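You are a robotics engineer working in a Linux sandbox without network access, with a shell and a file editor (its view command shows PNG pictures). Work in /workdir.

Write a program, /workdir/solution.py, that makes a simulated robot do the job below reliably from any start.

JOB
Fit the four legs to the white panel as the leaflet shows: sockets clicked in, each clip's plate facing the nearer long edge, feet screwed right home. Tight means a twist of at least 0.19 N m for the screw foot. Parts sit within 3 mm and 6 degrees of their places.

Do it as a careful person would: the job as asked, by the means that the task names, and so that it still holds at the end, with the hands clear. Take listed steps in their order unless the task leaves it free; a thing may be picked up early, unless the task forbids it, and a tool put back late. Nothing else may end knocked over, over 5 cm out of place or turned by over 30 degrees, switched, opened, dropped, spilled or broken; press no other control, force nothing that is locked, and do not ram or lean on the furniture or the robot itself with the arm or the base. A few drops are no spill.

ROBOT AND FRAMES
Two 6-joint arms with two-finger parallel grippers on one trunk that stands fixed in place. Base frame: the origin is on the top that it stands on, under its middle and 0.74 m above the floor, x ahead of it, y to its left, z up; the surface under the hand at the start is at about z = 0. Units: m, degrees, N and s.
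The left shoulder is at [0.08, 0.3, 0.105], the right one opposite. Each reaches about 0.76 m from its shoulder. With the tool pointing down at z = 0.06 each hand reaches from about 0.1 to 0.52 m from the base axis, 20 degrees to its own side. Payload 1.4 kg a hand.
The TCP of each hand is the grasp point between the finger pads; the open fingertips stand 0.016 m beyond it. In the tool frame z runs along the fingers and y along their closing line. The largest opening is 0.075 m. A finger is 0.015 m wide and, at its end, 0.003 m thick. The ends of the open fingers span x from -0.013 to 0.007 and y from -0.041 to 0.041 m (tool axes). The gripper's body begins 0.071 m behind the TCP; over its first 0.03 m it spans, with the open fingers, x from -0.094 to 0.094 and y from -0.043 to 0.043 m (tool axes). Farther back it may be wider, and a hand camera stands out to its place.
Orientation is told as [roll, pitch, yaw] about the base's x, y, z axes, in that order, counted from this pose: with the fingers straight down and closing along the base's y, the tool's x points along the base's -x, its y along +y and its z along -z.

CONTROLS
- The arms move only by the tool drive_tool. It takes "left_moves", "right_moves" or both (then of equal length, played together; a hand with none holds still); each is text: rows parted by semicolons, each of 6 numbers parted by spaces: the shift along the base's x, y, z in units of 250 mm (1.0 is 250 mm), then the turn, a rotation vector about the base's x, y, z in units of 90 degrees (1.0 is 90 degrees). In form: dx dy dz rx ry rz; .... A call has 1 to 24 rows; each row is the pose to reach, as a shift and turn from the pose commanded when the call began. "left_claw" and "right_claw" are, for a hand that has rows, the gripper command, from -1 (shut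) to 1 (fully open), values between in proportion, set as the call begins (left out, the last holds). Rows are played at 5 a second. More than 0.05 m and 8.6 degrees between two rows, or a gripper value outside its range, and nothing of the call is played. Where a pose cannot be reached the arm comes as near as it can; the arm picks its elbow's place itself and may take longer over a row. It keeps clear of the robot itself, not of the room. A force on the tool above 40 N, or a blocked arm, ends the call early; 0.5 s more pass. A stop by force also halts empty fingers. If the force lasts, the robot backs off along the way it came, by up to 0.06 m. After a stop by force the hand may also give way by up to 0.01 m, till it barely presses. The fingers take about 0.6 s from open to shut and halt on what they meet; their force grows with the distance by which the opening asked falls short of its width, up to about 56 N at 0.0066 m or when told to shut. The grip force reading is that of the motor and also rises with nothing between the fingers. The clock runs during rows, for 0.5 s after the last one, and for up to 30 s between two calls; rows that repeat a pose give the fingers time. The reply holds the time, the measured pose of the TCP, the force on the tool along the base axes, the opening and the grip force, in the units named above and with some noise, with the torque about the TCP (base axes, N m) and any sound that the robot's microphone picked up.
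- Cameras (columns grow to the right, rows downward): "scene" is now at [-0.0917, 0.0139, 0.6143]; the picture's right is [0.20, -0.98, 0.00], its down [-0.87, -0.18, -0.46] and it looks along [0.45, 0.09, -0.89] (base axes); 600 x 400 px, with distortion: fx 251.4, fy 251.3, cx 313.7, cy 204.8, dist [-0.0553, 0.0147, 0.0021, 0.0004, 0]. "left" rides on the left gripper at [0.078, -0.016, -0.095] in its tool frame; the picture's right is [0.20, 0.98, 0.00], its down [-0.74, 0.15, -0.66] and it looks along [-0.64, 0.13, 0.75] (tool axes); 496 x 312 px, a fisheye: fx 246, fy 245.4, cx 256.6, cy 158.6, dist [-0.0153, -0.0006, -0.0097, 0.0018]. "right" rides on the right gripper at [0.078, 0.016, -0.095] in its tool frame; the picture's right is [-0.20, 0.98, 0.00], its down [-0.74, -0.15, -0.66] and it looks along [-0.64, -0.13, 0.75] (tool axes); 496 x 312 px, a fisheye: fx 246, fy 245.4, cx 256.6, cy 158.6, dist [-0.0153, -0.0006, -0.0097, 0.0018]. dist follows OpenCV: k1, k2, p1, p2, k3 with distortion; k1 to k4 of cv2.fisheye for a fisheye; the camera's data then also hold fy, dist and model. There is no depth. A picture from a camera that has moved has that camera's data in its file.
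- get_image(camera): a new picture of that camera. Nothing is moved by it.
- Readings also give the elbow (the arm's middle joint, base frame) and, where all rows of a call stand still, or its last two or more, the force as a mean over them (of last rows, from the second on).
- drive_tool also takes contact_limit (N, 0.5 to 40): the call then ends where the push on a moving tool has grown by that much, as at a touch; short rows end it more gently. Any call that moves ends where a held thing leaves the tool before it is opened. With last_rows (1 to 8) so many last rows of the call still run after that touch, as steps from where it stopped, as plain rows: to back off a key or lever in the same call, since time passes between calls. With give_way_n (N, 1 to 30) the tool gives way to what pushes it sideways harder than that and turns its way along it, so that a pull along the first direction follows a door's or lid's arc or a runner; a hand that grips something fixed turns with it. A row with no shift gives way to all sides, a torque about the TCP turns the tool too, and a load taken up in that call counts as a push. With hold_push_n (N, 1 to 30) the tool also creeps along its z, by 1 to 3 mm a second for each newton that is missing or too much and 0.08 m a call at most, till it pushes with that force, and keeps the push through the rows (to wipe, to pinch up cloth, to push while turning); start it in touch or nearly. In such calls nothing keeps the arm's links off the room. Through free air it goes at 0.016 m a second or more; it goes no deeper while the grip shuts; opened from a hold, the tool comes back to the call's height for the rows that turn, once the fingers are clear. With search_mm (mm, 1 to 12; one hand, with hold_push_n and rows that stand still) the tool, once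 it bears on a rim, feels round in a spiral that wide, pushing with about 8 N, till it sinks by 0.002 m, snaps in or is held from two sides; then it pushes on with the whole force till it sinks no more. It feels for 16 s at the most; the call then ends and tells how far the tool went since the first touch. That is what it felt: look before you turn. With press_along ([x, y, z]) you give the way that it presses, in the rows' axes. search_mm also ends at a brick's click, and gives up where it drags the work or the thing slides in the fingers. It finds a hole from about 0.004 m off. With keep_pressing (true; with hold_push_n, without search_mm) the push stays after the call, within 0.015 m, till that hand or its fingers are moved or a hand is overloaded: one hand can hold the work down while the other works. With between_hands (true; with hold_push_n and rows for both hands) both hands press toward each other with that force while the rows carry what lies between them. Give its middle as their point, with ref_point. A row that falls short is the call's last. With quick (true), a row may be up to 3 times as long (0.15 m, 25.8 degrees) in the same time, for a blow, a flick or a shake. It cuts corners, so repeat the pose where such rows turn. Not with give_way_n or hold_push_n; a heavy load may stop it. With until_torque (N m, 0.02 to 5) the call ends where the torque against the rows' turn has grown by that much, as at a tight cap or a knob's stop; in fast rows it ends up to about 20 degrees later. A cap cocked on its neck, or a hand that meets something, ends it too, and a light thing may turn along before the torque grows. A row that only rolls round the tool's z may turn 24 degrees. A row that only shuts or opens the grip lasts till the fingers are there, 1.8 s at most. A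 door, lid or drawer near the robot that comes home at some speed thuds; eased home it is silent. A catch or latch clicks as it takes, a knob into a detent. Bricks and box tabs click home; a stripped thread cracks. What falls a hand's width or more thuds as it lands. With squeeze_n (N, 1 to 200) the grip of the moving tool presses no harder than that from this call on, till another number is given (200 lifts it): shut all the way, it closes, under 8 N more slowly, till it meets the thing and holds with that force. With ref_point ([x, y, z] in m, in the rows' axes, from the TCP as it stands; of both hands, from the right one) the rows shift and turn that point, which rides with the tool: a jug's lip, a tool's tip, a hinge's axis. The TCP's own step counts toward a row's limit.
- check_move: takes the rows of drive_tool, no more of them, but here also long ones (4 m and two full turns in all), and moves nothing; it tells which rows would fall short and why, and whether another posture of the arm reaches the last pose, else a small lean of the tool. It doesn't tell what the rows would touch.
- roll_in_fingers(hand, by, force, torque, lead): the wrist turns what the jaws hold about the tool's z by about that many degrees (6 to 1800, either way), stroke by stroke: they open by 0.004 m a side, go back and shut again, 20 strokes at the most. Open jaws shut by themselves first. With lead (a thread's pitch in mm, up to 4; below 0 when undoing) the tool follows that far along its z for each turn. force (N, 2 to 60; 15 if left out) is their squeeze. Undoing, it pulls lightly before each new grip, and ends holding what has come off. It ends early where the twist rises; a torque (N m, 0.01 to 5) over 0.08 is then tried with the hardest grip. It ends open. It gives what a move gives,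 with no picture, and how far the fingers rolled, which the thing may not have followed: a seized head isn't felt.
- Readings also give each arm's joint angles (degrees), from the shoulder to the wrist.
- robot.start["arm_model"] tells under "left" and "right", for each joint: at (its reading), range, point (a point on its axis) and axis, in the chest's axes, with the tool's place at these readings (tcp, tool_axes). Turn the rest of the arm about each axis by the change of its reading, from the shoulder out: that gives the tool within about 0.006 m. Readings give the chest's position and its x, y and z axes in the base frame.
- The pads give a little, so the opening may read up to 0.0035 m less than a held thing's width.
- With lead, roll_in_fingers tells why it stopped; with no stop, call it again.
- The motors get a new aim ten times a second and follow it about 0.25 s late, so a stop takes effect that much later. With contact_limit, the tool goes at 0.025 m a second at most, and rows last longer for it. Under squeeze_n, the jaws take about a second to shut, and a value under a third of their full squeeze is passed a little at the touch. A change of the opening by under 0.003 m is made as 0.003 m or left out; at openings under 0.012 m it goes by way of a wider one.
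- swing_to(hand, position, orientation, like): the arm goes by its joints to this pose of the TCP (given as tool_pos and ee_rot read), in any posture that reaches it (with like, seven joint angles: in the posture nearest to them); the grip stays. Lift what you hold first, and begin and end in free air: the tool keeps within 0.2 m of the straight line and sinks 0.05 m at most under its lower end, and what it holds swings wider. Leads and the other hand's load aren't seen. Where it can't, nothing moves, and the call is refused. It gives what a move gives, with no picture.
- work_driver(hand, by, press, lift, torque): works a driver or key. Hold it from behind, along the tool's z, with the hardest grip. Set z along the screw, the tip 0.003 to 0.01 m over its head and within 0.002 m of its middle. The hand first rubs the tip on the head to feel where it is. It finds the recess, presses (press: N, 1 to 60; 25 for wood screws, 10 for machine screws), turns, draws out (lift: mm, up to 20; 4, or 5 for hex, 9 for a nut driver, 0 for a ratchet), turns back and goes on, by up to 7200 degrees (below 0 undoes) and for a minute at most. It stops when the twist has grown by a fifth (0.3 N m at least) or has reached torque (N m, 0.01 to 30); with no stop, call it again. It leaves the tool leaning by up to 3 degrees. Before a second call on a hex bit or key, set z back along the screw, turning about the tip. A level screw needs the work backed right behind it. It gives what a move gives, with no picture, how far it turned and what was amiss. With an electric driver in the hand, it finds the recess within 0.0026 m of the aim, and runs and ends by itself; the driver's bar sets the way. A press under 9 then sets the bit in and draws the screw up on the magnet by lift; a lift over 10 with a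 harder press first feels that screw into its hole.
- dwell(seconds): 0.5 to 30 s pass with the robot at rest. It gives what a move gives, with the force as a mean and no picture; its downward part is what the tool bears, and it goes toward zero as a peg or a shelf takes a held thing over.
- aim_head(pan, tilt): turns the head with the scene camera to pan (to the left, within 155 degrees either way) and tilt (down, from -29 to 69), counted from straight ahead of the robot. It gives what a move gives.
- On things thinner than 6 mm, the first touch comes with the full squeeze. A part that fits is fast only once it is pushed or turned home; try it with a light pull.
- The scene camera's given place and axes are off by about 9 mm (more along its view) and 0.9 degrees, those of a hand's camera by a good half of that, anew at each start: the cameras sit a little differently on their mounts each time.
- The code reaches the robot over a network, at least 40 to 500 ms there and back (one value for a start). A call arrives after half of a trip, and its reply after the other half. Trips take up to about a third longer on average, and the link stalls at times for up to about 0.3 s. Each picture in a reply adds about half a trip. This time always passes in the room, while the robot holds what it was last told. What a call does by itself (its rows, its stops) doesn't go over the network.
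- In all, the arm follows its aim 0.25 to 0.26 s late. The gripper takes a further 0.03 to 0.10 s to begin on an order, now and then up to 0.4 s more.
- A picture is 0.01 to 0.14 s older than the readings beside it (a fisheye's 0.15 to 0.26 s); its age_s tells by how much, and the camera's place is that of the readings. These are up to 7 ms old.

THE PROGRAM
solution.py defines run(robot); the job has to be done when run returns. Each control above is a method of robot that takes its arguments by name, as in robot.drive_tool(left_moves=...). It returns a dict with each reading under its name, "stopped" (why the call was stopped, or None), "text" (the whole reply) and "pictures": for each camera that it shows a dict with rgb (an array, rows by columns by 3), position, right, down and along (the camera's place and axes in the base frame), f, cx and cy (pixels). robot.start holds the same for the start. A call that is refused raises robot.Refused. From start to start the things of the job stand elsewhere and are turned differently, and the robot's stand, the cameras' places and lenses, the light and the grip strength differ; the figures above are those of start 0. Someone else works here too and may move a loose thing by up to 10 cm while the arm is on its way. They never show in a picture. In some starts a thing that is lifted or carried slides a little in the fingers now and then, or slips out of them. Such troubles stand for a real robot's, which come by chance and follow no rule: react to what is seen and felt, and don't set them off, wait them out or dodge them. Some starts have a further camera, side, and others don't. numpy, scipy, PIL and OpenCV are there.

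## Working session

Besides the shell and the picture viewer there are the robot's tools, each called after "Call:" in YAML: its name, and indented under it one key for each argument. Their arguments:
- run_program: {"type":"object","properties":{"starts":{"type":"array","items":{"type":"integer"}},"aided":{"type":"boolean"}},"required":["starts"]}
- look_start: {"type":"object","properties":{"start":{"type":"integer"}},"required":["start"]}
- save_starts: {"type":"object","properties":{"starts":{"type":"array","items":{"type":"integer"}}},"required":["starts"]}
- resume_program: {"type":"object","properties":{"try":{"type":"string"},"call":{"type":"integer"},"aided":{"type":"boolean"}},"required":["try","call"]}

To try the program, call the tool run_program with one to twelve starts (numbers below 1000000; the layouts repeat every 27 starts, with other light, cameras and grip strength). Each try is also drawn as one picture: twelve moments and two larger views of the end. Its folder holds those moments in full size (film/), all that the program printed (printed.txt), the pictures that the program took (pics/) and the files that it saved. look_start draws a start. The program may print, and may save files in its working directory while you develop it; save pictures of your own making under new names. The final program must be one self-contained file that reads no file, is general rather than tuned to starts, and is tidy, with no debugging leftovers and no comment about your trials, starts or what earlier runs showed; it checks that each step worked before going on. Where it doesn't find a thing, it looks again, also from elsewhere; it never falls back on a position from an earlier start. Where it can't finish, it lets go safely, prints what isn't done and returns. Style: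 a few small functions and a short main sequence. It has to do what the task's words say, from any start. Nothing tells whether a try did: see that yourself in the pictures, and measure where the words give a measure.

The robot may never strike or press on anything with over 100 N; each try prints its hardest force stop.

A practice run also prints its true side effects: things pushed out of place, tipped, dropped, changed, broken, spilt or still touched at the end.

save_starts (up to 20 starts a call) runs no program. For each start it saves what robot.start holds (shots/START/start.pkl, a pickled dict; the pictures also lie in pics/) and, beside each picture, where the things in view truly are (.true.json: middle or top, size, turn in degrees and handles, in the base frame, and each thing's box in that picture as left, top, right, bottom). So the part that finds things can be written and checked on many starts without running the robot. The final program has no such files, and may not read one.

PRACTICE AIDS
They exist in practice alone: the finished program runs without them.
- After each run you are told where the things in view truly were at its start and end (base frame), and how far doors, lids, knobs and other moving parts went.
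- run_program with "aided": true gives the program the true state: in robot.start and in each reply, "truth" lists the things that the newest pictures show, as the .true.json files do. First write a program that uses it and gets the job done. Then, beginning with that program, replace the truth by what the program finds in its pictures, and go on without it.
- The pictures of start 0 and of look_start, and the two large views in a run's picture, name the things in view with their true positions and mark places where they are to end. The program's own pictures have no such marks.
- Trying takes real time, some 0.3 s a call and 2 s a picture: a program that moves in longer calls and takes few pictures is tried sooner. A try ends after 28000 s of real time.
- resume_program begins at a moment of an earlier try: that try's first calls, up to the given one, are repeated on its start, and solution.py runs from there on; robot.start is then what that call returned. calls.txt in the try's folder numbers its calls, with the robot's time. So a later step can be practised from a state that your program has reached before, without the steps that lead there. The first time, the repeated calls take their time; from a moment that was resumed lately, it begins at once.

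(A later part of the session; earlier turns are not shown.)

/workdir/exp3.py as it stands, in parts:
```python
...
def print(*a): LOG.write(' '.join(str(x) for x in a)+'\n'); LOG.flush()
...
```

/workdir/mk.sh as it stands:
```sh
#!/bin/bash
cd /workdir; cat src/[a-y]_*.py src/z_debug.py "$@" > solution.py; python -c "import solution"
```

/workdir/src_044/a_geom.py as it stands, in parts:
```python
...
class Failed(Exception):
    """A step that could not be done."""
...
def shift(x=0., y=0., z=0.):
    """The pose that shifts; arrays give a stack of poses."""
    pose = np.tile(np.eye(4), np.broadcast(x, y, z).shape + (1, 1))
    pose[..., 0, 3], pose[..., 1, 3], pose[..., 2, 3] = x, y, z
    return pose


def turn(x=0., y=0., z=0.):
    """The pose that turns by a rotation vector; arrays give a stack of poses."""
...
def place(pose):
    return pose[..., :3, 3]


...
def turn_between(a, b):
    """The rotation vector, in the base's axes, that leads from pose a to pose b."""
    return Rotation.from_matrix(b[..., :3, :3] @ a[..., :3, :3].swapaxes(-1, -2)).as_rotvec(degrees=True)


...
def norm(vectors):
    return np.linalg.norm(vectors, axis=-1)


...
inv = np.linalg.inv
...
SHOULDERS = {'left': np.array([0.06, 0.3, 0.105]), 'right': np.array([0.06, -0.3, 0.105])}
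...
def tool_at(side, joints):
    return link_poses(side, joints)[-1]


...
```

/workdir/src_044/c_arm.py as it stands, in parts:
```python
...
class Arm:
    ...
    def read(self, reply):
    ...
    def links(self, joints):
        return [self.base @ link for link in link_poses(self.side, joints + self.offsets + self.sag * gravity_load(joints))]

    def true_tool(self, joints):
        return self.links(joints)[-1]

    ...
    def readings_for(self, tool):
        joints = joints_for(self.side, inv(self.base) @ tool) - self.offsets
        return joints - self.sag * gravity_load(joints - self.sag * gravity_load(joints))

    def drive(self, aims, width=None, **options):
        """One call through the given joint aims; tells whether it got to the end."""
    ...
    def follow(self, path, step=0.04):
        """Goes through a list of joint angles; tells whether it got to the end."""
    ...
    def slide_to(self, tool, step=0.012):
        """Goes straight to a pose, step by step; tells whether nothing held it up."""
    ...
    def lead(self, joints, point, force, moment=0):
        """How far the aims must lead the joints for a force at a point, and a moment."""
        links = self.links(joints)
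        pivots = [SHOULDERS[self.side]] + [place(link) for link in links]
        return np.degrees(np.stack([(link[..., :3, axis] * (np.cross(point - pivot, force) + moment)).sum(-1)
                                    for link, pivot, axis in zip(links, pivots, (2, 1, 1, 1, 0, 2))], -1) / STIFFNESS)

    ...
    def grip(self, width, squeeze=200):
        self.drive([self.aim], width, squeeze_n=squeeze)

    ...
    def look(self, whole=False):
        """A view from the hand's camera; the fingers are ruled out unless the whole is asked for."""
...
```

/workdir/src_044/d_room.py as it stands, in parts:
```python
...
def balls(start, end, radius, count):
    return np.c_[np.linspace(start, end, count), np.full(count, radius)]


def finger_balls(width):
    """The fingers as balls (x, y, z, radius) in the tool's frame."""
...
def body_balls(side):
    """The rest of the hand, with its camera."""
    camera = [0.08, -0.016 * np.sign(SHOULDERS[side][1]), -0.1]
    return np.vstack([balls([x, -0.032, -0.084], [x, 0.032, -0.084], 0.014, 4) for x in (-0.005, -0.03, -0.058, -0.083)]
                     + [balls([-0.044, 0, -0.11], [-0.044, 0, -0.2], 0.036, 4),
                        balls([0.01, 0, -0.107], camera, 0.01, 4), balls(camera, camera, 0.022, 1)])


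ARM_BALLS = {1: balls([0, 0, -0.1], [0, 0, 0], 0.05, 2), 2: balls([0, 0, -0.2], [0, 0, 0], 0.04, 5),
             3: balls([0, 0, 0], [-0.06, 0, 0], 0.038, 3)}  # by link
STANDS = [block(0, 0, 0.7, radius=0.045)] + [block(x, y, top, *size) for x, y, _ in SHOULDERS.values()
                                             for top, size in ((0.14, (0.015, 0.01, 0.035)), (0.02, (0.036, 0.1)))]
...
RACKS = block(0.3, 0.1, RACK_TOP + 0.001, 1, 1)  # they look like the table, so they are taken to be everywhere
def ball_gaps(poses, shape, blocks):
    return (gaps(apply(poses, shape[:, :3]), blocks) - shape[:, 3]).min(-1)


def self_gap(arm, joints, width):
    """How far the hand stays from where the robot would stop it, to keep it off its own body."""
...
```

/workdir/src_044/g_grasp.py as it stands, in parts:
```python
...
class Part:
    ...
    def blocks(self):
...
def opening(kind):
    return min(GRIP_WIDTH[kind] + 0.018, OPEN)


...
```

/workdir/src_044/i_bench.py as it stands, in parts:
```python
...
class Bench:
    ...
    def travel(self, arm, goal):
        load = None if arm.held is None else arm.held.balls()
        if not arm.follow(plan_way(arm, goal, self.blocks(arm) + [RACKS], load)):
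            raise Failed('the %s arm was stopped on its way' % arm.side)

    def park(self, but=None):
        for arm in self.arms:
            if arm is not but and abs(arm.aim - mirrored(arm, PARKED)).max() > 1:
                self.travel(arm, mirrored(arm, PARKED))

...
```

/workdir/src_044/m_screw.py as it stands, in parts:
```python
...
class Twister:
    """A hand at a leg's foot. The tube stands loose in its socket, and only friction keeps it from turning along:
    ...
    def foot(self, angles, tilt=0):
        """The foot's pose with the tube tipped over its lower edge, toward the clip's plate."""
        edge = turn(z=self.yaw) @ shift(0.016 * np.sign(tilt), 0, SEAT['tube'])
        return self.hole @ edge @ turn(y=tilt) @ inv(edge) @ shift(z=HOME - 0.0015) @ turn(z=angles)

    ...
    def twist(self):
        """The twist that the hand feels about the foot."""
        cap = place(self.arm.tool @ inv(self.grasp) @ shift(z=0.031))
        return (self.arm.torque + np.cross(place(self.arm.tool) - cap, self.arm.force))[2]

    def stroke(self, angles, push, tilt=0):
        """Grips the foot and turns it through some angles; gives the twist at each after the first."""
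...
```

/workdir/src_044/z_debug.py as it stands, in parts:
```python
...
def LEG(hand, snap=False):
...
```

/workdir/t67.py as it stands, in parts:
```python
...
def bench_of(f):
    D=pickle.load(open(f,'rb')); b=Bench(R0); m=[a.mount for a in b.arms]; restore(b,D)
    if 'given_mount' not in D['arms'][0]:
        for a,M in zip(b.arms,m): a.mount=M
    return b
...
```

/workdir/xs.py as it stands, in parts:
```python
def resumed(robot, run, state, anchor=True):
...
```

```bash
cd /workdir; cat > t69.py <<'E'
import glob,re,sys
for d in sorted(glob.glob(f'runs/{sys.argv[1]}_start*')):
    out=''
    for l in open(d+'/log.txt'):
        if 'screw leg' in l:
            w=l.split(); out+='\n%s S%s %s lean%s:'%(d.split('start')[1],w[3],w[6][0],w[10])
        m=re.search(r'stroke (\S+) (\S+) (2[57]) (\S+) \[(.*?)\] \[(.*?)\].* s (\S+)/(\d+) t .* rel (\d+)',l)
        if m:
            v=[int(round(100*float(x))) for x in m[5].split()]
            out+=(' |%s %d r%s'%(m[4],sum(v[1:])/3,m[9]) if m[3]=='25' else ' %s r%s s%s'%('/'.join(map(str,v)),m[9],m[7]))
        m=re.search(r'  clip \S+ (\S+)',l)
        if m and ' site ' not in l and l[0]!=' ': out+=' c%d'%round(float(m[1]))
    print(out[1:])
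E
python t69.py 044 | cut -c1-330
```

```text
300 S1 l lean20: |6 18 r306 24/22 r302 s-109 |6.5 22 r301 33/24 r301 s-116 c-7 c-2
300 S2 l lean15: |6 22 r312 25/19 r307 s-171 c-2
300 S3 l lean10: |6 23 r148 27/20 r146 s-132 c-1
300 S0 l lean20: |6 17 r151 26/19 r150 s-150 c-1
302 S2 l lean15: |6 26 r201 17/24 r201 s-104 |6.5 23 r201 23/23 r201 s-108 |7 31 r201 39/28 r200 s-114 c-13 c-5 c0
302 S1 l lean15: |6 15 r356 22/21 r356 s-162 |6.5 19 r356 20/21 r356 s-174 |7 22 r356 23/24 r356 s172 |7.5 20 r355 24/28 r356 s150 c-56 c-55 c-55 c-54 c-31 c-10 c-1
302 S0 l lean25: |6 26 r314 29/25 r315 s-128 c-1
302 S3 l lean10: |6 15 r325 16/19 r321 s-158 |6.5 17 r319 21/17 r316 s-163 |7 21 r312 18/19 r311 s-174 |7.5 15 r312 22/22 r312 s166
302 S3 l lean10: |6 20 r312 20/17 r313 s162 |6.5 15 r312 33/34 r312 s155 c-88 c-56 c-26 c-7 c-1
303 S2 l lean15: |6 22 r335 25/27 r332 s20 c3
303 S1 l lean15: |6 21 r99 27/25 r99 s5 c-1
303 S0 l lean25: |6 21 r166 31/21 r162 s56 c-1
303 S3 l lean10: |6 24 r109 25/26 r108 s-131 c3 c2
305 S2 l lean15: |6 24 r20 20/21 r16 s-123 |6.5 24 r15 20/23 r16 s-127 |7 26 r15 25/20 r16 s-132 |7.5 31 r16 26/25 r16 s-138 c-16 c-13 c4 c-3
305 S0 l lean25: |6 22 r11 24/12 r6 s-122 |6.5 22 r6 30/23 r6 s-128 c-10 c-6 c-5 c-1
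305 S1 l lean20: |6 26 r68 24/21 r68 s171 |6.5 21 r69 28/25 r68 s166 c-5 c-5 c-1
305 S3 l lean10: |6 18 r77 17/18 r74 s-105 |6.5 19 r72 18/22 r71 s-110 |7 21 r72 25/25 r72 s-119 c-17 c-8 c-1
306 S2 l lean10: |6 26 r57 18/23 r53 s-65 |6.5 20 r50 20/21 r48 s-68 |7 26 r48 23/41 r48 s-73 c-2
306 S1 l lean15: |6 16 r219 21/21 r215 s-169 |6.5 20 r212 30/20 r212 s-173 c12 c5 c1
306 S0 l lean20: |6 24 r110 28/21 r109 s78 c-1
306 S3 l lean10: |6 15 r33 19/30 r30 s-94 c-2
307 S2 r lean10: |6 27 r84 25/26 r85 s-41 c-7 c-7 c-6 c-3
307 S0 r lean20: |6 19 r323 18/26 r320 s159 c-2
307 S1 l lean15: |6 28 r296 24/28 r295 s-10 c1
307 S3 l lean5: |6 19 r210 24/27 r207 s-151 c-3 c-2
308 S2 l lean15: |6 22 r314 23/26 r309 s161 c0
308 S1 l lean20: |6 21 r88 19/23 r85 s-132 |6.5 19 r85 28/19 r85 s-139 c-7 c-7 c0
308 S0 l lean25: |6 23 r43 26/16 r42 s86 c-1
308 S3 l lean10: |6 22 r277 19/22 r277 s-71 |6.5 24 r277 29/26 r276 s-75 c-4 c-3 c-1
310 S1 l lean20: |6 24 r339 26/15 r338 s-15 c2
310 S2 l lean15: |6 17 r150 22/31 r146 s-85 c0
310 S0 l lean20: |6 19 r308 23/21 r308 s-176 |6.5 21 r307 21/23 r307 s169 |7 19 r307 19/24 r308 s155 |7.5 18 r308 22/20 r309 s148
310 S0 l lean20: |6 16 r308 21/29 r308 s136 c-65 c-58 c-55 c-53 c-34 c-10 c0
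310 S3 l lean10: |6 24 r333 26/21 r331 s-120 c-2
311 S2 l lean15: |6 18 r152 8/25 r148 s-5 |6.5 23 r142 25/16 r142 s-11 |7 23 r142 23/24 r142 s-23 |7.5 25 r142 22/28 r142 s-36 c-32 c-3
311 S1 l lean15: |6 22 r193 24/24 r193 s134 |6.5 23 r193 19/23 r192 s129 |7 25 r192 27/20 r193 s124 c-14 c-13 c0
311 S0 l lean25: |6 23 r129 22/20 r128 s-87 |6.5 20 r128 18/21 r128 s-113 |7 18 r127 21/28 r127 s-125 c-60 c-35 c-9 c-2
311 S3 l lean10: |6 18 r140 16/19 r137 s-149 |6.5 20 r132 19/19 r132 s-153 |7 21 r132 28/25 r132 s-156 c-8 c-1
312 S2 l lean15: |6 21 r309 18/23 r306 s151 |6.5 24 r304 28/26 r305 s145 c-9 c-2
312 S0 l lean20: |6 24 r48 28/31 r48 s-97 c-4 c-4 c-3
313 S2 l lean10: |6 22 r203 19/17 r201 s-62 |6.5 21 r200 13/16 r196 s-75 |7 21 r197 20/16 r197 s-107 |7.5 22 r197 20/19 r197 s-134
313 S2 l lean10: |6 21 r197 19/18 r197 s-142 |6.5 22 r197 27/16 r197 s-174 c172 c148 c124 c122 c97 c94 c75
313 S2 l lean10: c75 c63 c61 c52 c21 c9 c9
313 S2 l lean10: c9 c4 c4 c0
313 S1 l lean15: |6 19 r269 21/20 r267 s83 |6.5 25 r267 26/26 r267 s78 c-3 c-1
313 S0 l lean25: |6 18 r258 17/20 r254 s-32 |6.5 27 r250 31/24 r251 s-37 c-5 c-5 c-6 c-1
313 S3 l lean10: |6 17 r71 17/31 r67 s-128 c-2
315 S2 l lean15: |6 22 r267 26/27 r263 s170 c0
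315 S1 l lean20: |6 21 r34 24/18 r32 s143 |6.5 19 r29 27/20 r28 s129 c-17 c-18 c-14 c-10 c-1
315 S0 l lean25: |6 20 r349 20/17 r347 s-69 |6.5 20 r346 26/15 r346 s-74 c-9 c-8 c-1
315 S3 l lean10: |6 24 r245 19/15 r242 s-122 |6.5 22 r237 21/21 r237 s-127 |7 20 r237 26/24 r238 s-136 c-17 c-2
```

```bash
cd /workdir; cat > t70.py <<'E'
import glob,re,sys,numpy as np
for d in sorted(glob.glob(f'runs/044_start*'))[:12]:
    T=np.loadtxt(d+'/trace.txt'); legs=[]
    for l in open(d+'/log.txt'):
        if 'screw leg' in l: legs.append(dict(c=int(l.split()[0]),run=[],w=[],e=0))
        m=re.search(r'^(\d+) +stroke (\S+) (\S+) (18|2[57]) (\S+) \[(.*?)\]',l)
        if m: legs[-1]['run' if m[4]=='18' else 'w']+=[float(x) for x in m[6].split()]; legs[-1]['e']=int(m[1])
    out=[]
    for g in legs:
        if len(g['run'])<5: continue
        R=T[(T[:,0]>g['c'])&(T[:,0]<g['e'])]; dq=np.diff(R[:,16]); free=R[1:][(abs(dq)>40)&(R[1:,4]>0.06)]; still=R[1:][(abs(dq)<1)&(R[1:,4]>0.06)]
        out.append('free %.3f run %.3f last %.2f wedge %.3f'%(free[:,22].mean(),np.mean(g['run'][1:7]),g['run'][-1],np.mean(g['w'])))
    print(d[-3:],' | '.join(out))
print(free[:,20:23].std(0))
E
python t70.py; grep -n -i "hold\|second hand\|other hand" x1[0-9].py x[5-9]*.py | head
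```

```text
300 free -0.035 run 0.020 last 0.04 wedge 0.218 | free -0.012 run 0.035 last 0.06 wedge 0.210 | free -0.018 run 0.033 last 0.08 wedge 0.207 | free -0.017 run 0.038 last 0.04 wedge 0.177
302 free -0.020 run 0.050 last 0.06 wedge 0.252 | free -0.030 run 0.048 last 0.03 wedge 0.215 | free -0.023 run 0.042 last 0.07 wedge 0.243 | free -0.024 run 0.050 last 0.07 wedge 0.183
303 free -0.018 run 0.060 last 0.03 wedge 0.220 | free -0.029 run 0.050 last 0.09 wedge 0.215 | free -0.032 run 0.055 last 0.12 wedge 0.240 | free -0.026 run 0.053 last 0.09 wedge 0.233
305 free -0.028 run 0.050 last 0.09 wedge 0.241 | free -0.016 run 0.037 last 0.10 wedge 0.218 | free -0.007 run 0.035 last 0.08 wedge 0.241 | free -0.022 run 0.037 last 0.10 wedge 0.201
306 free -0.009 run 0.052 last 0.08 wedge 0.230 | free -0.025 run 0.070 last 0.05 wedge 0.199 | free -0.032 run 0.053 last 0.13 wedge 0.225 | free -0.018 run 0.040 last 0.16 wedge 0.200
307 free -0.028 run 0.065 last 0.06 wedge 0.245 | free -0.031 run 0.055 last 0.07 wedge 0.188 | free -0.035 run 0.048 last 0.04 wedge 0.253 | free -0.020 run 0.042 last 0.04 wedge 0.203
308 free -0.024 run 0.048 last 0.09 wedge 0.228 | free -0.024 run 0.027 last 0.08 wedge 0.205 | free -0.025 run 0.047 last 0.13 wedge 0.207 | free -0.011 run 0.032 last 0.03 wedge 0.228
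310 free -0.023 run 0.048 last 0.06 wedge 0.232 | free -0.016 run 0.042 last 0.07 wedge 0.208 | free -0.016 run 0.033 last 0.05 wedge 0.205 | free -0.033 run 0.022 last 0.10 wedge 0.227
311 free -0.027 run 0.042 last 0.08 wedge 0.213 | free -0.022 run 0.037 last 0.06 wedge 0.228 | free -0.027 run 0.047 last 0.07 wedge 0.208 | free -0.019 run 0.060 last 0.05 wedge 0.199
312 free -0.018 run 0.030 last 0.08 wedge 0.222 | free -0.006 run 0.047 last 0.12 wedge 0.252
313 free -0.015 run 0.058 last 0.11 wedge 0.198 | free -0.016 run 0.052 last 0.09 wedge 0.226 | free -0.021 run 0.050 last 0.13 wedge 0.216 | free -0.013 run 0.035 last 0.06 wedge 0.183
315 free -0.033 run 0.025 last 0.05 wedge 0.222 | free -0.025 run 0.042 last 0.11 wedge 0.207 | free -0.026 run 0.030 last 0.03 wedge 0.197 | free -0.020 run 0.033 last 0.08 wedge 0.206
[0.02967416 0.02596739 0.02309401]
```

```bash
cd /workdir; cat > t71.py <<'E'
from off import *
import glob
rows=[]
for d in sorted(glob.glob('runs/044_start*')):
    T=np.loadtxt(d+'/trace.txt')
    for p,r in zip(T,T[1:]):
        if r[19]>27 or r[3]:
            side='left' if r[1]>0 else 'right'; A,B=tool_at(side,r[5:11]),tool_at(side,r[11:17])
            rows.append((norm(place(A)-place(B))*1000,norm(turn_between(A,B)),r[19],r[3],norm(place(B)-SHOULDERS[side]),abs(r[5:11]-r[11:17]).max(),r[2],p[19]))
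R=np.array(rows); np.set_printoptions(precision=2)
print('lagmm deg F stop dist maxjoint rows prevF'); print(R[R[:,3]>0]); print(R[np.argsort(-R[:,0])][:12]); print(R[np.argsort(-R[:,2])][:8]); print(R[np.argsort(-R[:,1])][:4])
E
python t71.py; grep -h "blocked" runs/0[34]*/log.txt | cut -c1-160 | head -5
```

```text
lagmm deg F stop dist maxjoint rows prevF
[[164.48  34.85   4.4    1.     0.38  19.21   4.    20.4 ]
 [ 14.16   0.45  -2.2    1.     0.24   3.59   1.    -1.1 ]
 [151.9   30.53   4.8    1.     0.42  17.79   5.    15.6 ]
 [150.2   30.04   5.     1.     0.42  17.34   5.    14.7 ]]
[[164.48  34.85   4.4    1.     0.38  19.21   4.    20.4 ]
 [151.9   30.53   4.8    1.     0.42  17.79   5.    15.6 ]
 [150.2   30.04   5.     1.     0.42  17.34   5.    14.7 ]
 [ 91.1   16.22  27.3    0.     0.43   8.     3.    20.8 ]
 [ 89.65  18.27  27.1    0.     0.43   7.9    1.    24.3 ]
 [ 82.64  12.42  27.1    0.     0.43   8.18   3.    21.5 ]
 [ 79.24  17.1   28.2    0.     0.4    7.37   6.    20.9 ]
 [ 61.08  10.01  27.5    0.     0.33   6.37   2.    25.  ]
 [ 51.98  13.68  27.7    0.     0.2    5.91  10.    22.9 ]
 [ 14.16   0.45  -2.2    1.     0.24   3.59   1.    -1.1 ]]
[[ 79.24  17.1   28.2    0.     0.4    7.37   6.    20.9 ]
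 [ 51.98  13.68  27.7    0.     0.2    5.91  10.    22.9 ]
 [ 61.08  10.01  27.5    0.     0.33   6.37   2.    25.  ]
 [ 91.1   16.22  27.3    0.     0.43   8.     3.    20.8 ]
 [ 82.64  12.42  27.1    0.     0.43   8.18   3.    21.5 ]
 [ 89.65  18.27  27.1    0.     0.43   7.9    1.    24.3 ]
 [150.2   30.04   5.     1.     0.42  17.34   5.    14.7 ]
 [151.9   30.53   4.8    1.     0.42  17.79   5.    15.6 ]]
[[164.48  34.85   4.4    1.     0.38  19.21   4.    20.4 ]
 [151.9   30.53   4.8    1.     0.42  17.79   5.    15.6 ]
 [150.2   30.04   5.     1.     0.42  17.34   5.    14.7 ]
 [ 89.65  18.27  27.1    0.     0.43   7.9    1.    24.3 ]]
1485 !! drive_tool stopped in row 6 (left hand): the arm was blocked; the commanded pose is now the measured one
1684 !! drive_tool stopped in row 6 (left hand): the arm was blocked; the commanded pose is now the measured one
1888 !! drive_tool stopped in row 6 (left hand): the arm was blocked; the commanded pose is now the measured one
2087 !! drive_tool stopped in row 5 (left hand): the arm was blocked; the commanded pose is now the measured one
1237 !! drive_tool stopped in row 6 (left hand): the arm was blocked; the commanded pose is now the measured one
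```

```bash
cd /workdir; grep -n "screw leg" runs/044_start313/log.txt runs/044_start310/log.txt | cut -c1-150; cat > x21.py <<'E'
def press_test(bench, leg, plan):
    hand = Twister(bench, leg)
    arm, half = hand.arm, hand.half
    bench.park(but=arm)
    arm.grip(opening('foot'))
    bench.travel(arm, arm.readings_for(hand.above))
    arm.slide_to(hand.foot(0) @ hand.grasp)
    arm.look()
    for rows in 1, 4:
        T = []
        for _ in range(8): arm.drive([arm.aim] * rows); T.append(np.r_[arm.force, arm.torque])
        print('noise', rows, np.std(T, 0))
    while bench.thread_left[leg] > 0:
        hand.stroke([half, -half], 18)
        bench.thread_left[leg] -= 2 * half - 7
    print(LEG(hand, True))
    for push, tilt in plan:
        try:
            F = []
            tw = hand.twist
            hand.twist = lambda: (F.append(arm.force[2]), tw())[1]
            t = hand.stroke(np.linspace(18, -18, 10), push, tilt)
            hand.twist = tw
            print(push, tilt, 'twist %.3f' % np.mean(t[2:]), np.round(np.array(t) * 100).astype(int), 'F %.1f' % np.mean(F), LEG(hand, True))
        except Failed as e:
            hand.twist = tw
            print(push, tilt, 'FAILED', e, F, LEG(hand, True)); hand.give = 0; arm.push(0); arm.grip(opening('foot'))
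@guarded
def run(robot):
    bench = resumed(robot, '044', STATE)
    press_test(bench, LEGNO, PLAN)
E
cat > p.py <<'E'
STATE, LEGNO, PLAN = 868, 2, [(25, 0), (33, 0), (40, 0), (25, 6), (33, 4), (33, 5), (33, 6), (39, 4), (39, 5), (39, 6), (45, 5), (50, 5)]
E
grep CHECKPOINT runs/044_start313/log.txt | tr '\n' ' '
```

```text
runs/044_start313/log.txt:320:885 screw leg 2 risk 0.8291 left half 60 lean 10 [-53.  10.  89.  68.  -1.  -0.]
runs/044_start313/log.txt:349:1159 screw leg 2 risk 0.8291 left half 60 lean 10 [-53.  10.  89.  68.  -1.  -0.]
runs/044_start313/log.txt:376:1405 screw leg 2 risk 0.8291 left half 60 lean 10 [-53.  10.  89.  68.  -1.  -0.]
runs/044_start313/log.txt:399:1613 screw leg 2 risk 0.8291 left half 60 lean 10 [-53.  10.  89.  68.  -1.  -0.]
runs/044_start313/log.txt:428:1723 screw leg 1 risk 0.7296 left half 60 lean 15 [-9.  9. 90. 62. -0.  3.]
runs/044_start313/log.txt:468:1931 screw leg 0 risk 1.214 left half 60 lean 25 [-37.  17.  82.  52.   1.   5.]
runs/044_start313/log.txt:527:2221 screw leg 3 risk 0.7752 left half 60 lean 10 [-15. -16. 113.  69.  -1.  -2.]
runs/044_start310/log.txt:362:1119 screw leg 1 risk 0.8997 left half 60 lean 20 [ 8.  8. 93. 60. -1. -1.]
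runs/044_start310/log.txt:398:1287 screw leg 2 risk 0.8733 left half 60 lean 15 [-36.  -8. 108.  65.   1.   5.]
runs/044_start310/log.txt:434:1466 screw leg 0 risk 1.038 left half 60 lean 20 [-24.  14.  86.  61.  -1.  -2.]
runs/044_start310/log.txt:459:1748 screw leg 0 risk 1.038 left half 60 lean 20 [-24.  14.  86.  61.  -1.  -2.]
runs/044_start310/log.txt:511:1984 screw leg 3 risk 0.9456 left half 60 lean 10 [ 13. -12. 112.  71.   0.   4.]
159 CHECKPOINT 211 CHECKPOINT 260 CHECKPOINT 311 CHECKPOINT 360 CHECKPOINT 411 CHECKPOINT 458 CHECKPOINT 511 CHECKPOINT 567 CHECKPOINT 627 CHECKPOINT 683 CHECKPOINT 737 CHECKPOINT 833 CHECKPOINT 885 CHECKPOINT 1159 CHECKPOINT 1405 CHECKPOINT 1613 CHECKPOINT 1679 CHECKPOINT 1723 CHECKPOINT 1879 CHECKPOINT 1931 CHECKPOINT 2127 CHECKPOINT 2221 CHECKPOINT 2340 CHECKPOINT 
```

```bash
cd /workdir; sed -i 's/868/885/' p.py; ./mk.sh xs.py p.py x21.py
```

```text
(no output)
```

Call:
resume_program:
  try: "044_start313"
  call: 885
  aided: true

```text
start 313: the program ran to its end; ended at 1458 s after 296 calls; force stops 1, the hardest at 41 N; side effects: legs foot2 is still touched; picture: runs/045_start313/film.png
truly, at the start (base frame, m): leg tube middle [0.042, 0.571, 0.048], turned -125.0 degrees; plinth clip middle [0.259, -0.095, 0.035], turned -90.0 degrees; leg tube middle [0.554, 0.44, 0.048], turned -113.0 degrees; plinth clip middle [0.287, -0.161, 0.038], turned 104.0 degrees; leg tube middle [0.452, 0.695, 0.048], turned -72.0 degrees; plinth clip middle [0.242, -0.243, 0.038], turned 0.0 degrees; leg tube middle [0.324, 0.715, 0.048], turned 35.0 degrees; plinth clip middle [0.309, -0.319, 0.035], turned -29.0 degrees; leg socket middle [0.191, 0.433, 0.02], turned 76.0 degrees; screw foot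 middle [0.408, -0.033, 0.019], turned -177.0 degrees; leg socket middle [0.265, 0.47, 0.034], turned -90.0 degrees; screw foot middle [0.206, -0.351, 0.02], turned 104.0 degrees; leg socket middle [0.157, 0.541, 0.02], turned 79.0 degrees; screw foot middle [0.159, -0.067, 0.019], turned -99.0 degrees; leg socket middle [0.225, 0.706, 0.02], turned 170.0 degrees; screw foot middle [0.301, -0.43, 0.019], turned 15.0 degrees
truly, at the end (base frame, m): leg tube middle [0.264, 0.05, 0.071], turned -157.0 degrees; plinth clip middle [0.258, 0.25, 0.055], turned -85.0 degrees; leg tube middle [0.405, 0.05, 0.071], turned -168.0 degrees; plinth clip middle [0.41, 0.05, 0.055], turned 96.0 degrees; leg tube middle [0.265, 0.25, 0.071], turned -124.0 degrees; plinth clip middle [0.412, 0.251, 0.055], turned 95.0 degrees; leg tube middle [0.405, 0.25, 0.071], turned -28.0 degrees; plinth clip middle [0.259, 0.053, 0.055], turned -121.0 degrees; leg socket middle [0.405, 0.05, 0.026], turned -28.0 degrees; screw foot middle [0.408, -0.033, 0.019], turned -177.0 degrees; leg socket middle [0.265, 0.25, 0.026], turned -124.0 degrees; screw foot middle [0.206, -0.351, 0.02], turned 104.0 degrees; leg socket middle [0.265, 0.05, 0.026], turned -86.0 degrees; screw foot middle [0.262, 0.051, 0.115], turned 40.0 degrees; leg socket middle [0.405, 0.25, 0.026], turned 87.0 degrees; screw foot middle [0.301, -0.43, 0.019], turned 15.0 degrees
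noise 1 [0.5379 0.3621 0.2147 0.02   0.013  0.02  ]
noise 4 [0.4743 0.5449 0.406  0.0136 0.0218 0.0206]
c 2/0 f 38/0 s -57/0 t 179/0 z 0.114 rel 219
25 0 twist 0.086 [ 3  6 11  7 10  6 11  8  7] F 21.7 c 1/0 f 2/0 s -58/0 t 146/0 z 0.114 rel 216
33 0 twist 0.103 [14  4  5  9  8 13  8  9 20] F 26.4 c -0/0 f -33/0 s -60/0 t 113/0 z 0.114 rel 214
40 0 twist 0.129 [13 13 15 14 11 12 14  8 16] F 33.5 c -2/0 f -69/0 s -61/0 t 81/0 z 0.114 rel 210
25 6 twist 0.161 [11 10 16 17 17 14 19 17 13] F 21.7 c -6/0 f -104/0 s -65/0 t 50/0 z 0.114 rel 206
33 4 twist 0.145 [ 4 18 13 15  8 13 17 15 21] F 28.6 c -9/0 f -141/0 s -67/0 t 14/0 z 0.114 rel 205
33 5 twist 0.179 [11 17 15 19 18 18 18 19 19] F 29.3 c -13/0 f -176/0 s -71/0 t -20/0 z 0.114 rel 204
33 6 twist 0.206 [13 22 22 19 19 25 23 19 17] F 28.8 c -19/0 f 148/0 s -76/0 t -53/0 z 0.114 rel 201
39 4 twist 0.177 [ 3 17 18 16 25 17 16 14 19] F 35.8 c -21/0 f 112/0 s -78/0 t -88/0 z 0.114 rel 200
39 5 twist 0.181 [14 15 18 17 15 22 16 17 22] F 36.0 c -25/0 f 76/0 s -82/0 t -125/0 z 0.114 rel 201
39 6 twist 0.189 [12 19 22 16 19 21 17 16 21] F 35.6 c -32/0 f 39/0 s -86/0 t -157/0 z 0.114 rel 196
45 5 FAILED the hand was stopped while it turned a foot [] c -32/0 f 40/2 s -86/0 t -157/2 z 0.115 rel 197
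CRASH AttributeError("'NoneType' object has no attribute 'pose'")
```

```bash
cd /workdir; grep "stroke 18" runs/045_start313/log.txt | cut -d']' -f2- | cut -c1-130; cat > x22.py <<'E'
def go(self, end, push=0, tilt=0, step=0.04):
    feet = self.foot(np.linspace(self.angle, end, 2 + int(abs(end - self.angle) / 10))[1:], tilt)
    joints, self.angle = self.arm.readings_for(feet @ self.grasp), end
    force, moment = [[W[0] * (tilt > 0), 0, -push], [0, W[1] * (tilt > 0), 0]] @ (self.hole @ turn(z=self.yaw))[:3, :3].T
    if not self.arm.follow(joints + self.give + self.arm.lead(joints, place(feet @ shift(z=0.031)), force, moment), step):
        raise Failed('the hand was stopped while it turned a foot')
Twister.go = go
W = [0, 0]
@guarded
def run(robot):
    bench = resumed(robot, '044', STATE); leg = LEGNO
    hand = Twister(bench, leg)
    arm, half = hand.arm, hand.half
    bench.park(but=arm)
    arm.grip(opening('foot'))
    bench.travel(arm, arm.readings_for(hand.above))
    arm.slide_to(hand.foot(0) @ hand.grasp)
    arm.look()
    while bench.thread_left[leg] > 0:
        hand.stroke([half, -half], 18)
        bench.thread_left[leg] -= 2 * half - 7
    print(LEG(hand, True))
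    for push, tilt, W[0], W[1] in PLAN:
        F = []
        hand.twist = lambda: (F.append(arm.force), Twister.twist(hand))[1]
        try:
            t = hand.stroke(np.linspace(20, -20, 10), push, tilt)
            print(push, tilt, W, 'twist %.3f' % np.mean(t[3:]), np.round(np.array(t) * 100).astype(int), 'F', np.mean(F, 0).round(1), open('log.txt').read().split(']')[-1].strip(), '|', LEG(hand, True)[:40])
        except Failed as e:
            print(push, tilt, 'FAILED', e, F, LEG(hand, True)); hand.give = 0; arm.grip(opening('foot'))
E
cat > p.py <<'E'
STATE, LEGNO, PLAN = 885, 2, [(37, 6, 5, 0.2), (37, 6, 7, 0.2), (37, 6, 9, 0.2), (37, 6, 11, 0.2), (37, 6, 13, 0.2), (37, 6, 7, 0.6), (37, 6, 7, 1.0)]
E
./mk.sh xs.py p.py x22.py
```

```text
 [-1.5  0.6 21.5] [-0.4  0.5 -3.9] 
 [ 0.1 -0.6 27.1] [-1.   1.6 -9. ] 
 [-1.1  0.3 33.9] [-1.9  0.3 -9.1] 
 [ 1.6 -0.7 21.7] [-1.3  0.9 -5.5] c -6/1 f -102/5 s -65/1 t 52/5 z 0.115 rel 206
 [ 1.7  0.6 28.3] [-2.8  0.9 -8.6] c -9/0 f -139/4 s -67/0 t 16/3 z 0.114 rel 205
 [ 1.   1.1 30.1] [-3.6  1.1 -9. ] c -14/1 f -174/5 s -71/0 t -18/5 z 0.114 rel 204
 [ 1.6  0.5 29.7] [-2.7  1.4 -8.4] c -19/1 f 151/5 s -75/0 t -50/5 z 0.115 rel 201
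 [ 2.5  0.6 35.5] [-3.3  0.4 -9.4] c -22/0 f 114/3 s -78/0 t -87/3 z 0.114 rel 201
 [ 1.5  0.4 36.5] [ -2.6   0.7 -10. ] c -25/0 f 78/4 s -81/0 t -122/4 z 0.114 rel 200
 [ 0.6 -0.3 37.6] [-1.3 -1.6 -9.4] c -33/1 f 42/5 s -86/0 t -154/5 z 0.114 rel 196
```

Call:
resume_program:
  try: "044_start313"
  call: 885
  aided: true

```text
start 313: the program ran to its end; ended at 1387 s after 227 calls; force stops 0; side effects: none; picture: runs/046_start313/film.png
truly, at the start (base frame, m): leg tube middle [0.042, 0.571, 0.048], turned -125.0 degrees; plinth clip middle [0.259, -0.095, 0.035], turned -90.0 degrees; leg tube middle [0.554, 0.44, 0.048], turned -113.0 degrees; plinth clip middle [0.287, -0.161, 0.038], turned 104.0 degrees; leg tube middle [0.452, 0.695, 0.048], turned -72.0 degrees; plinth clip middle [0.242, -0.243, 0.038], turned 0.0 degrees; leg tube middle [0.324, 0.715, 0.048], turned 35.0 degrees; plinth clip middle [0.309, -0.319, 0.035], turned -29.0 degrees; leg socket middle [0.191, 0.433, 0.02], turned 76.0 degrees; screw foot middle [0.408, -0.033, 0.019], turned -177.0 degrees; leg socket middle [0.265, 0.47, 0.034], turned -90.0 degrees; screw foot middle [0.206, -0.351, 0.02], turned 104.0 degrees; leg socket middle [0.157, 0.541, 0.02], turned 79.0 degrees; screw foot middle [0.159, -0.067, 0.019], turned -99.0 degrees; leg socket middle [0.225, 0.706, 0.02], turned 170.0 degrees; screw foot middle [0.301, -0.43, 0.019], turned 15.0 degrees
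truly, at the end (base frame, m): leg tube middle [0.265, 0.05, 0.07], turned -78.0 degrees; plinth clip middle [0.258, 0.25, 0.055], turned -85.0 degrees; leg tube middle [0.405, 0.05, 0.071], turned -168.0 degrees; plinth clip middle [0.41, 0.05, 0.055], turned 96.0 degrees; leg tube middle [0.265, 0.25, 0.071], turned -124.0 degrees; plinth clip middle [0.412, 0.251, 0.055], turned 95.0 degrees; leg tube middle [0.405, 0.25, 0.071], turned -28.0 degrees; plinth clip middle [0.261, 0.054, 0.055], turned -141.0 degrees; leg socket middle [0.405, 0.05, 0.026], turned -28.0 degrees; screw foot middle [0.408, -0.033, 0.019], turned -177.0 degrees; leg socket middle [0.265, 0.25, 0.026], turned -124.0 degrees; screw foot middle [0.206, -0.351, 0.02], turned 104.0 degrees; leg socket middle [0.265, 0.05, 0.026], turned -100.0 degrees; screw foot middle [0.265, 0.05, 0.114], turned 119.0 degrees; leg socket middle [0.405, 0.25, 0.026], turned 87.0 degrees; screw foot middle [0.301, -0.43, 0.019], turned 15.0 degrees
c 2/0 f 40/0 s -57/0 t -180/0 z 0.114 rel 220
37 6 [5, 0.2] twist 0.190 [ 7  8 13 20 17 19 16 18 25] F [ 4.1 -0.2 33.3] c -1/2 f 2/5 s -61/1 t 160/5 z 0.114 rel 202 | c -2/0 f 0/0 s -61/0 t 158/0 z 0.114 rel
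37 6 [7, 0.2] twist 0.221 [19 22 19 24 22 21 19 25 22] F [ 4.5 -0.6 33. ] c -7/1 f -38/5 s -66/1 t 126/5 z 0.115 rel 196 | c -8/0 f -41/0 s -66/0 t 123/0 z 0.114 r
37 6 [9, 0.2] twist 0.271 [21 21 21 29 28 22 32 25 28] F [ 6.5 -0.5 33.3] c -15/2 f -78/6 s -73/1 t 85/6 z 0.115 rel 197 | c -15/0 f -81/0 s -74/0 t 82/0 z 0.114 r
37 6 [11, 0.2] twist 0.273 [15 23 24 30 23 23 26 34 29] F [ 7.1 -0.7 33.9] c -23/3 f -118/7 s -80/2 t 46/7 z 0.115 rel 196 | c -23/0 f -121/0 s -81/0 t 43/0 z 0.114 
37 6 [13, 0.2] twist 0.263 [14 24 27 26 28 26 29 28 22] F [ 8.3 -0.7 33.6] c -32/3 f -158/7 s -87/2 t 5/7 z 0.115 rel 197 | c -31/0 f -161/0 s -88/0 t 2/0 z 0.114 r
37 6 [7, 0.6] twist 0.249 [13 22 23 22 26 21 33 20 28] F [ 3.5 -0.4 33.4] c -44/2 f 161/6 s -94/1 t -36/6 z 0.115 rel 197 | c -43/0 f 159/0 s -95/0 t -38/0 z 0.114 
37 6 [7, 1.0] twist 0.215 [13 25 17 21 25 17 18 20 28] F [ 2.5 -0.5 31.1] c -53/1 f 121/5 s -99/0 t -76/5 z 0.114 rel 197 | c -52/0 f 119/0 s -100/0 t -78/0 z 0.114
```

```bash
cd /workdir; cat > t72.py <<'E'
import glob,re,sys,numpy as np
R=[]
for d in sorted(glob.glob(f'runs/0[34][2-8]_start*')):
    rel=None; c=None
    for l in open(d+'/log.txt'):
        m=re.search(r'stroke (\S+) (\S+) 10 (-\S+) \[(.*?)\] \[(.*?)\] \[(.*?)\] c (\S+)/(\d+) .* s (\S+)/(\d+) t (\S+)/(\d+) .* rel (\d+)',l)
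        if m and rel is not None: R.append((float(m[2])-float(m[1]),float(m[3]),float(m[4]),int(m[12]),int(m[10]),float(m[7])-c,int(m[13])-rel))
        m=re.search(r' c (\S+)/.* rel (\d+)',l)
        if m: rel=int(m[2]); c=float(m[1])
R=np.array(R); R[:,6]=(R[:,6]+180)%360-180; R[:,5]=(R[:,5]+180)%360-180; print(len(R)); 
P=R[R[:,0]>8]
for t in range(2,9):
    Q=P[P[:,3]==t]
    if len(Q): print('tube tilt',t,len(Q),'follow',(Q[:,5]/Q[:,0]).round(1).tolist()[:14],'twist',Q[:,2].mean().round(2),Q[:,2].min(),'socket tilt',Q[:,4].max(),'rel',Q[:,6].min(),Q[:,6].max())
print(R[R[:,6]>1])
E
python t72.py
```

```text
104
tube tilt 3 1 follow [0.0] twist -0.08 -0.08 socket tilt 0.0 rel 0.0 0.0
tube tilt 4 2 follow [-0.1, 0.0] twist -0.12 -0.14 socket tilt 0.0 rel 0.0 0.0
tube tilt 5 24 follow [0.8, 0.8, 0.3, 0.8, 0.0, 0.7, 0.5, 0.0, 0.0, 0.0, 0.3, 0.2, 0.1, 0.0] twist -0.13 -0.2 socket tilt 1.0 rel 0.0 1.0
tube tilt 6 19 follow [0.8, 0.5, 0.5, 0.6, 0.8, 0.7, 0.7, 0.2, 0.9, 0.5, 0.7, 0.4, 0.6, 0.9] twist -0.14 -0.21 socket tilt 2.0 rel -1.0 1.0
tube tilt 7 1 follow [0.7] twist -0.2 -0.2 socket tilt 2.0 rel 0.0 0.0
[]
```

```bash
cd /workdir; cat > t73.py <<'E'
from t67 import *
b=bench_of('runs/044_start312/state_1354.pkl'); arm=b.arms[0]
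T=np.loadtxt('runs/044_start312/trace.txt'); r=T[T[:,0]<=1375][-1]; arm.joints=arm.aim=r[11:17]; arm.width=r[4]
part=min(b.loose,key=lambda p:norm(p.middle-[-0.02,0.12,0.02])); b.loose.remove(part)
arm.held=Part('foot',inv(arm.tool)@shift(z=0.045)@part.pose); load=arm.held.balls(); blocks=b.blocks(arm)+[RACKS]
def parts(q):
    L=arm.links(q); return np.array([self_gap(arm,q,arm.width),ball_gaps(L[-1],finger_balls(arm.width),blocks+STANDS),ball_gaps(L[-1],load,blocks+STANDS),ball_gaps(L[-1],body_balls(arm.side),blocks+STANDS)]+[ball_gaps(L[k],l,blocks+STANDS[:1]) for k,l in ARM_BALLS.items()]).T
if __name__=='__main__':
    print(arm.joints); q=np.linspace(arm.joints,[-79,2,112,34,2,1],9); print(np.c_[parts(q),place(arm.true_tool(q))].round(3))
    q=arm.readings_for(shift(z=np.arange(0,.2,.03))@arm.tool); print(np.c_[parts(q),q].round(3))
E
python t73.py
```

```text
[-121.7258  -35.5293  137.4194   50.918   -12.6548  -29.2284]
[[ 0.015  0.027  0.007  0.037  0.115  0.112  0.051 -0.023  0.129  0.089]
 [-0.009  0.006  0.012  0.014  0.125  0.09   0.024 -0.018  0.106  0.094]
 [-0.032 -0.01   0.003 -0.01   0.133  0.067 -0.006 -0.009  0.081  0.098]
 [-0.045 -0.026 -0.022 -0.036  0.14   0.044 -0.036  0.003  0.056  0.1  ]
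 [-0.037 -0.043 -0.04  -0.049  0.146  0.023 -0.063  0.02   0.031  0.101]
 [-0.033 -0.054 -0.031 -0.047  0.15   0.006 -0.052  0.04   0.007  0.1  ]
 [-0.009 -0.032 -0.002 -0.027  0.152 -0.    -0.024  0.065 -0.016  0.098]
 [ 0.019  0.     0.012 -0.002  0.152  0.008  0.004  0.095 -0.037  0.094]
 [ 0.052  0.038  0.007  0.033  0.151  0.028  0.036  0.128 -0.056  0.089]]
[[   0.015    0.027    0.007    0.037    0.115    0.112    0.051 -121.866  -35.519  137.409   50.898  -12.705  -29.278]
 [   0.016    0.027    0.037    0.038    0.115    0.112    0.051 -121.748  -35.013  130.38    57.402  -12.654  -29.169]
 [   0.018    0.027    0.052    0.038    0.117    0.112    0.051 -121.63   -33.759  122.953   63.563  -12.603  -29.059]
 [   0.021    0.027    0.052    0.038    0.12     0.112    0.051 -121.511  -31.864  115.072   69.544  -12.552  -28.949]
 [   0.026    0.027    0.052    0.038    0.123    0.112    0.051 -121.392  -29.377  106.643   75.487  -12.5    -28.839]
 [   0.031    0.027    0.052    0.038    0.127    0.113    0.051 -121.273  -26.292   97.513   81.54   -12.448  -28.728]
 [   0.037    0.027    0.052    0.038    0.132    0.113    0.051 -121.153  -22.536   87.429   87.884  -12.396  -28.617]]
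```

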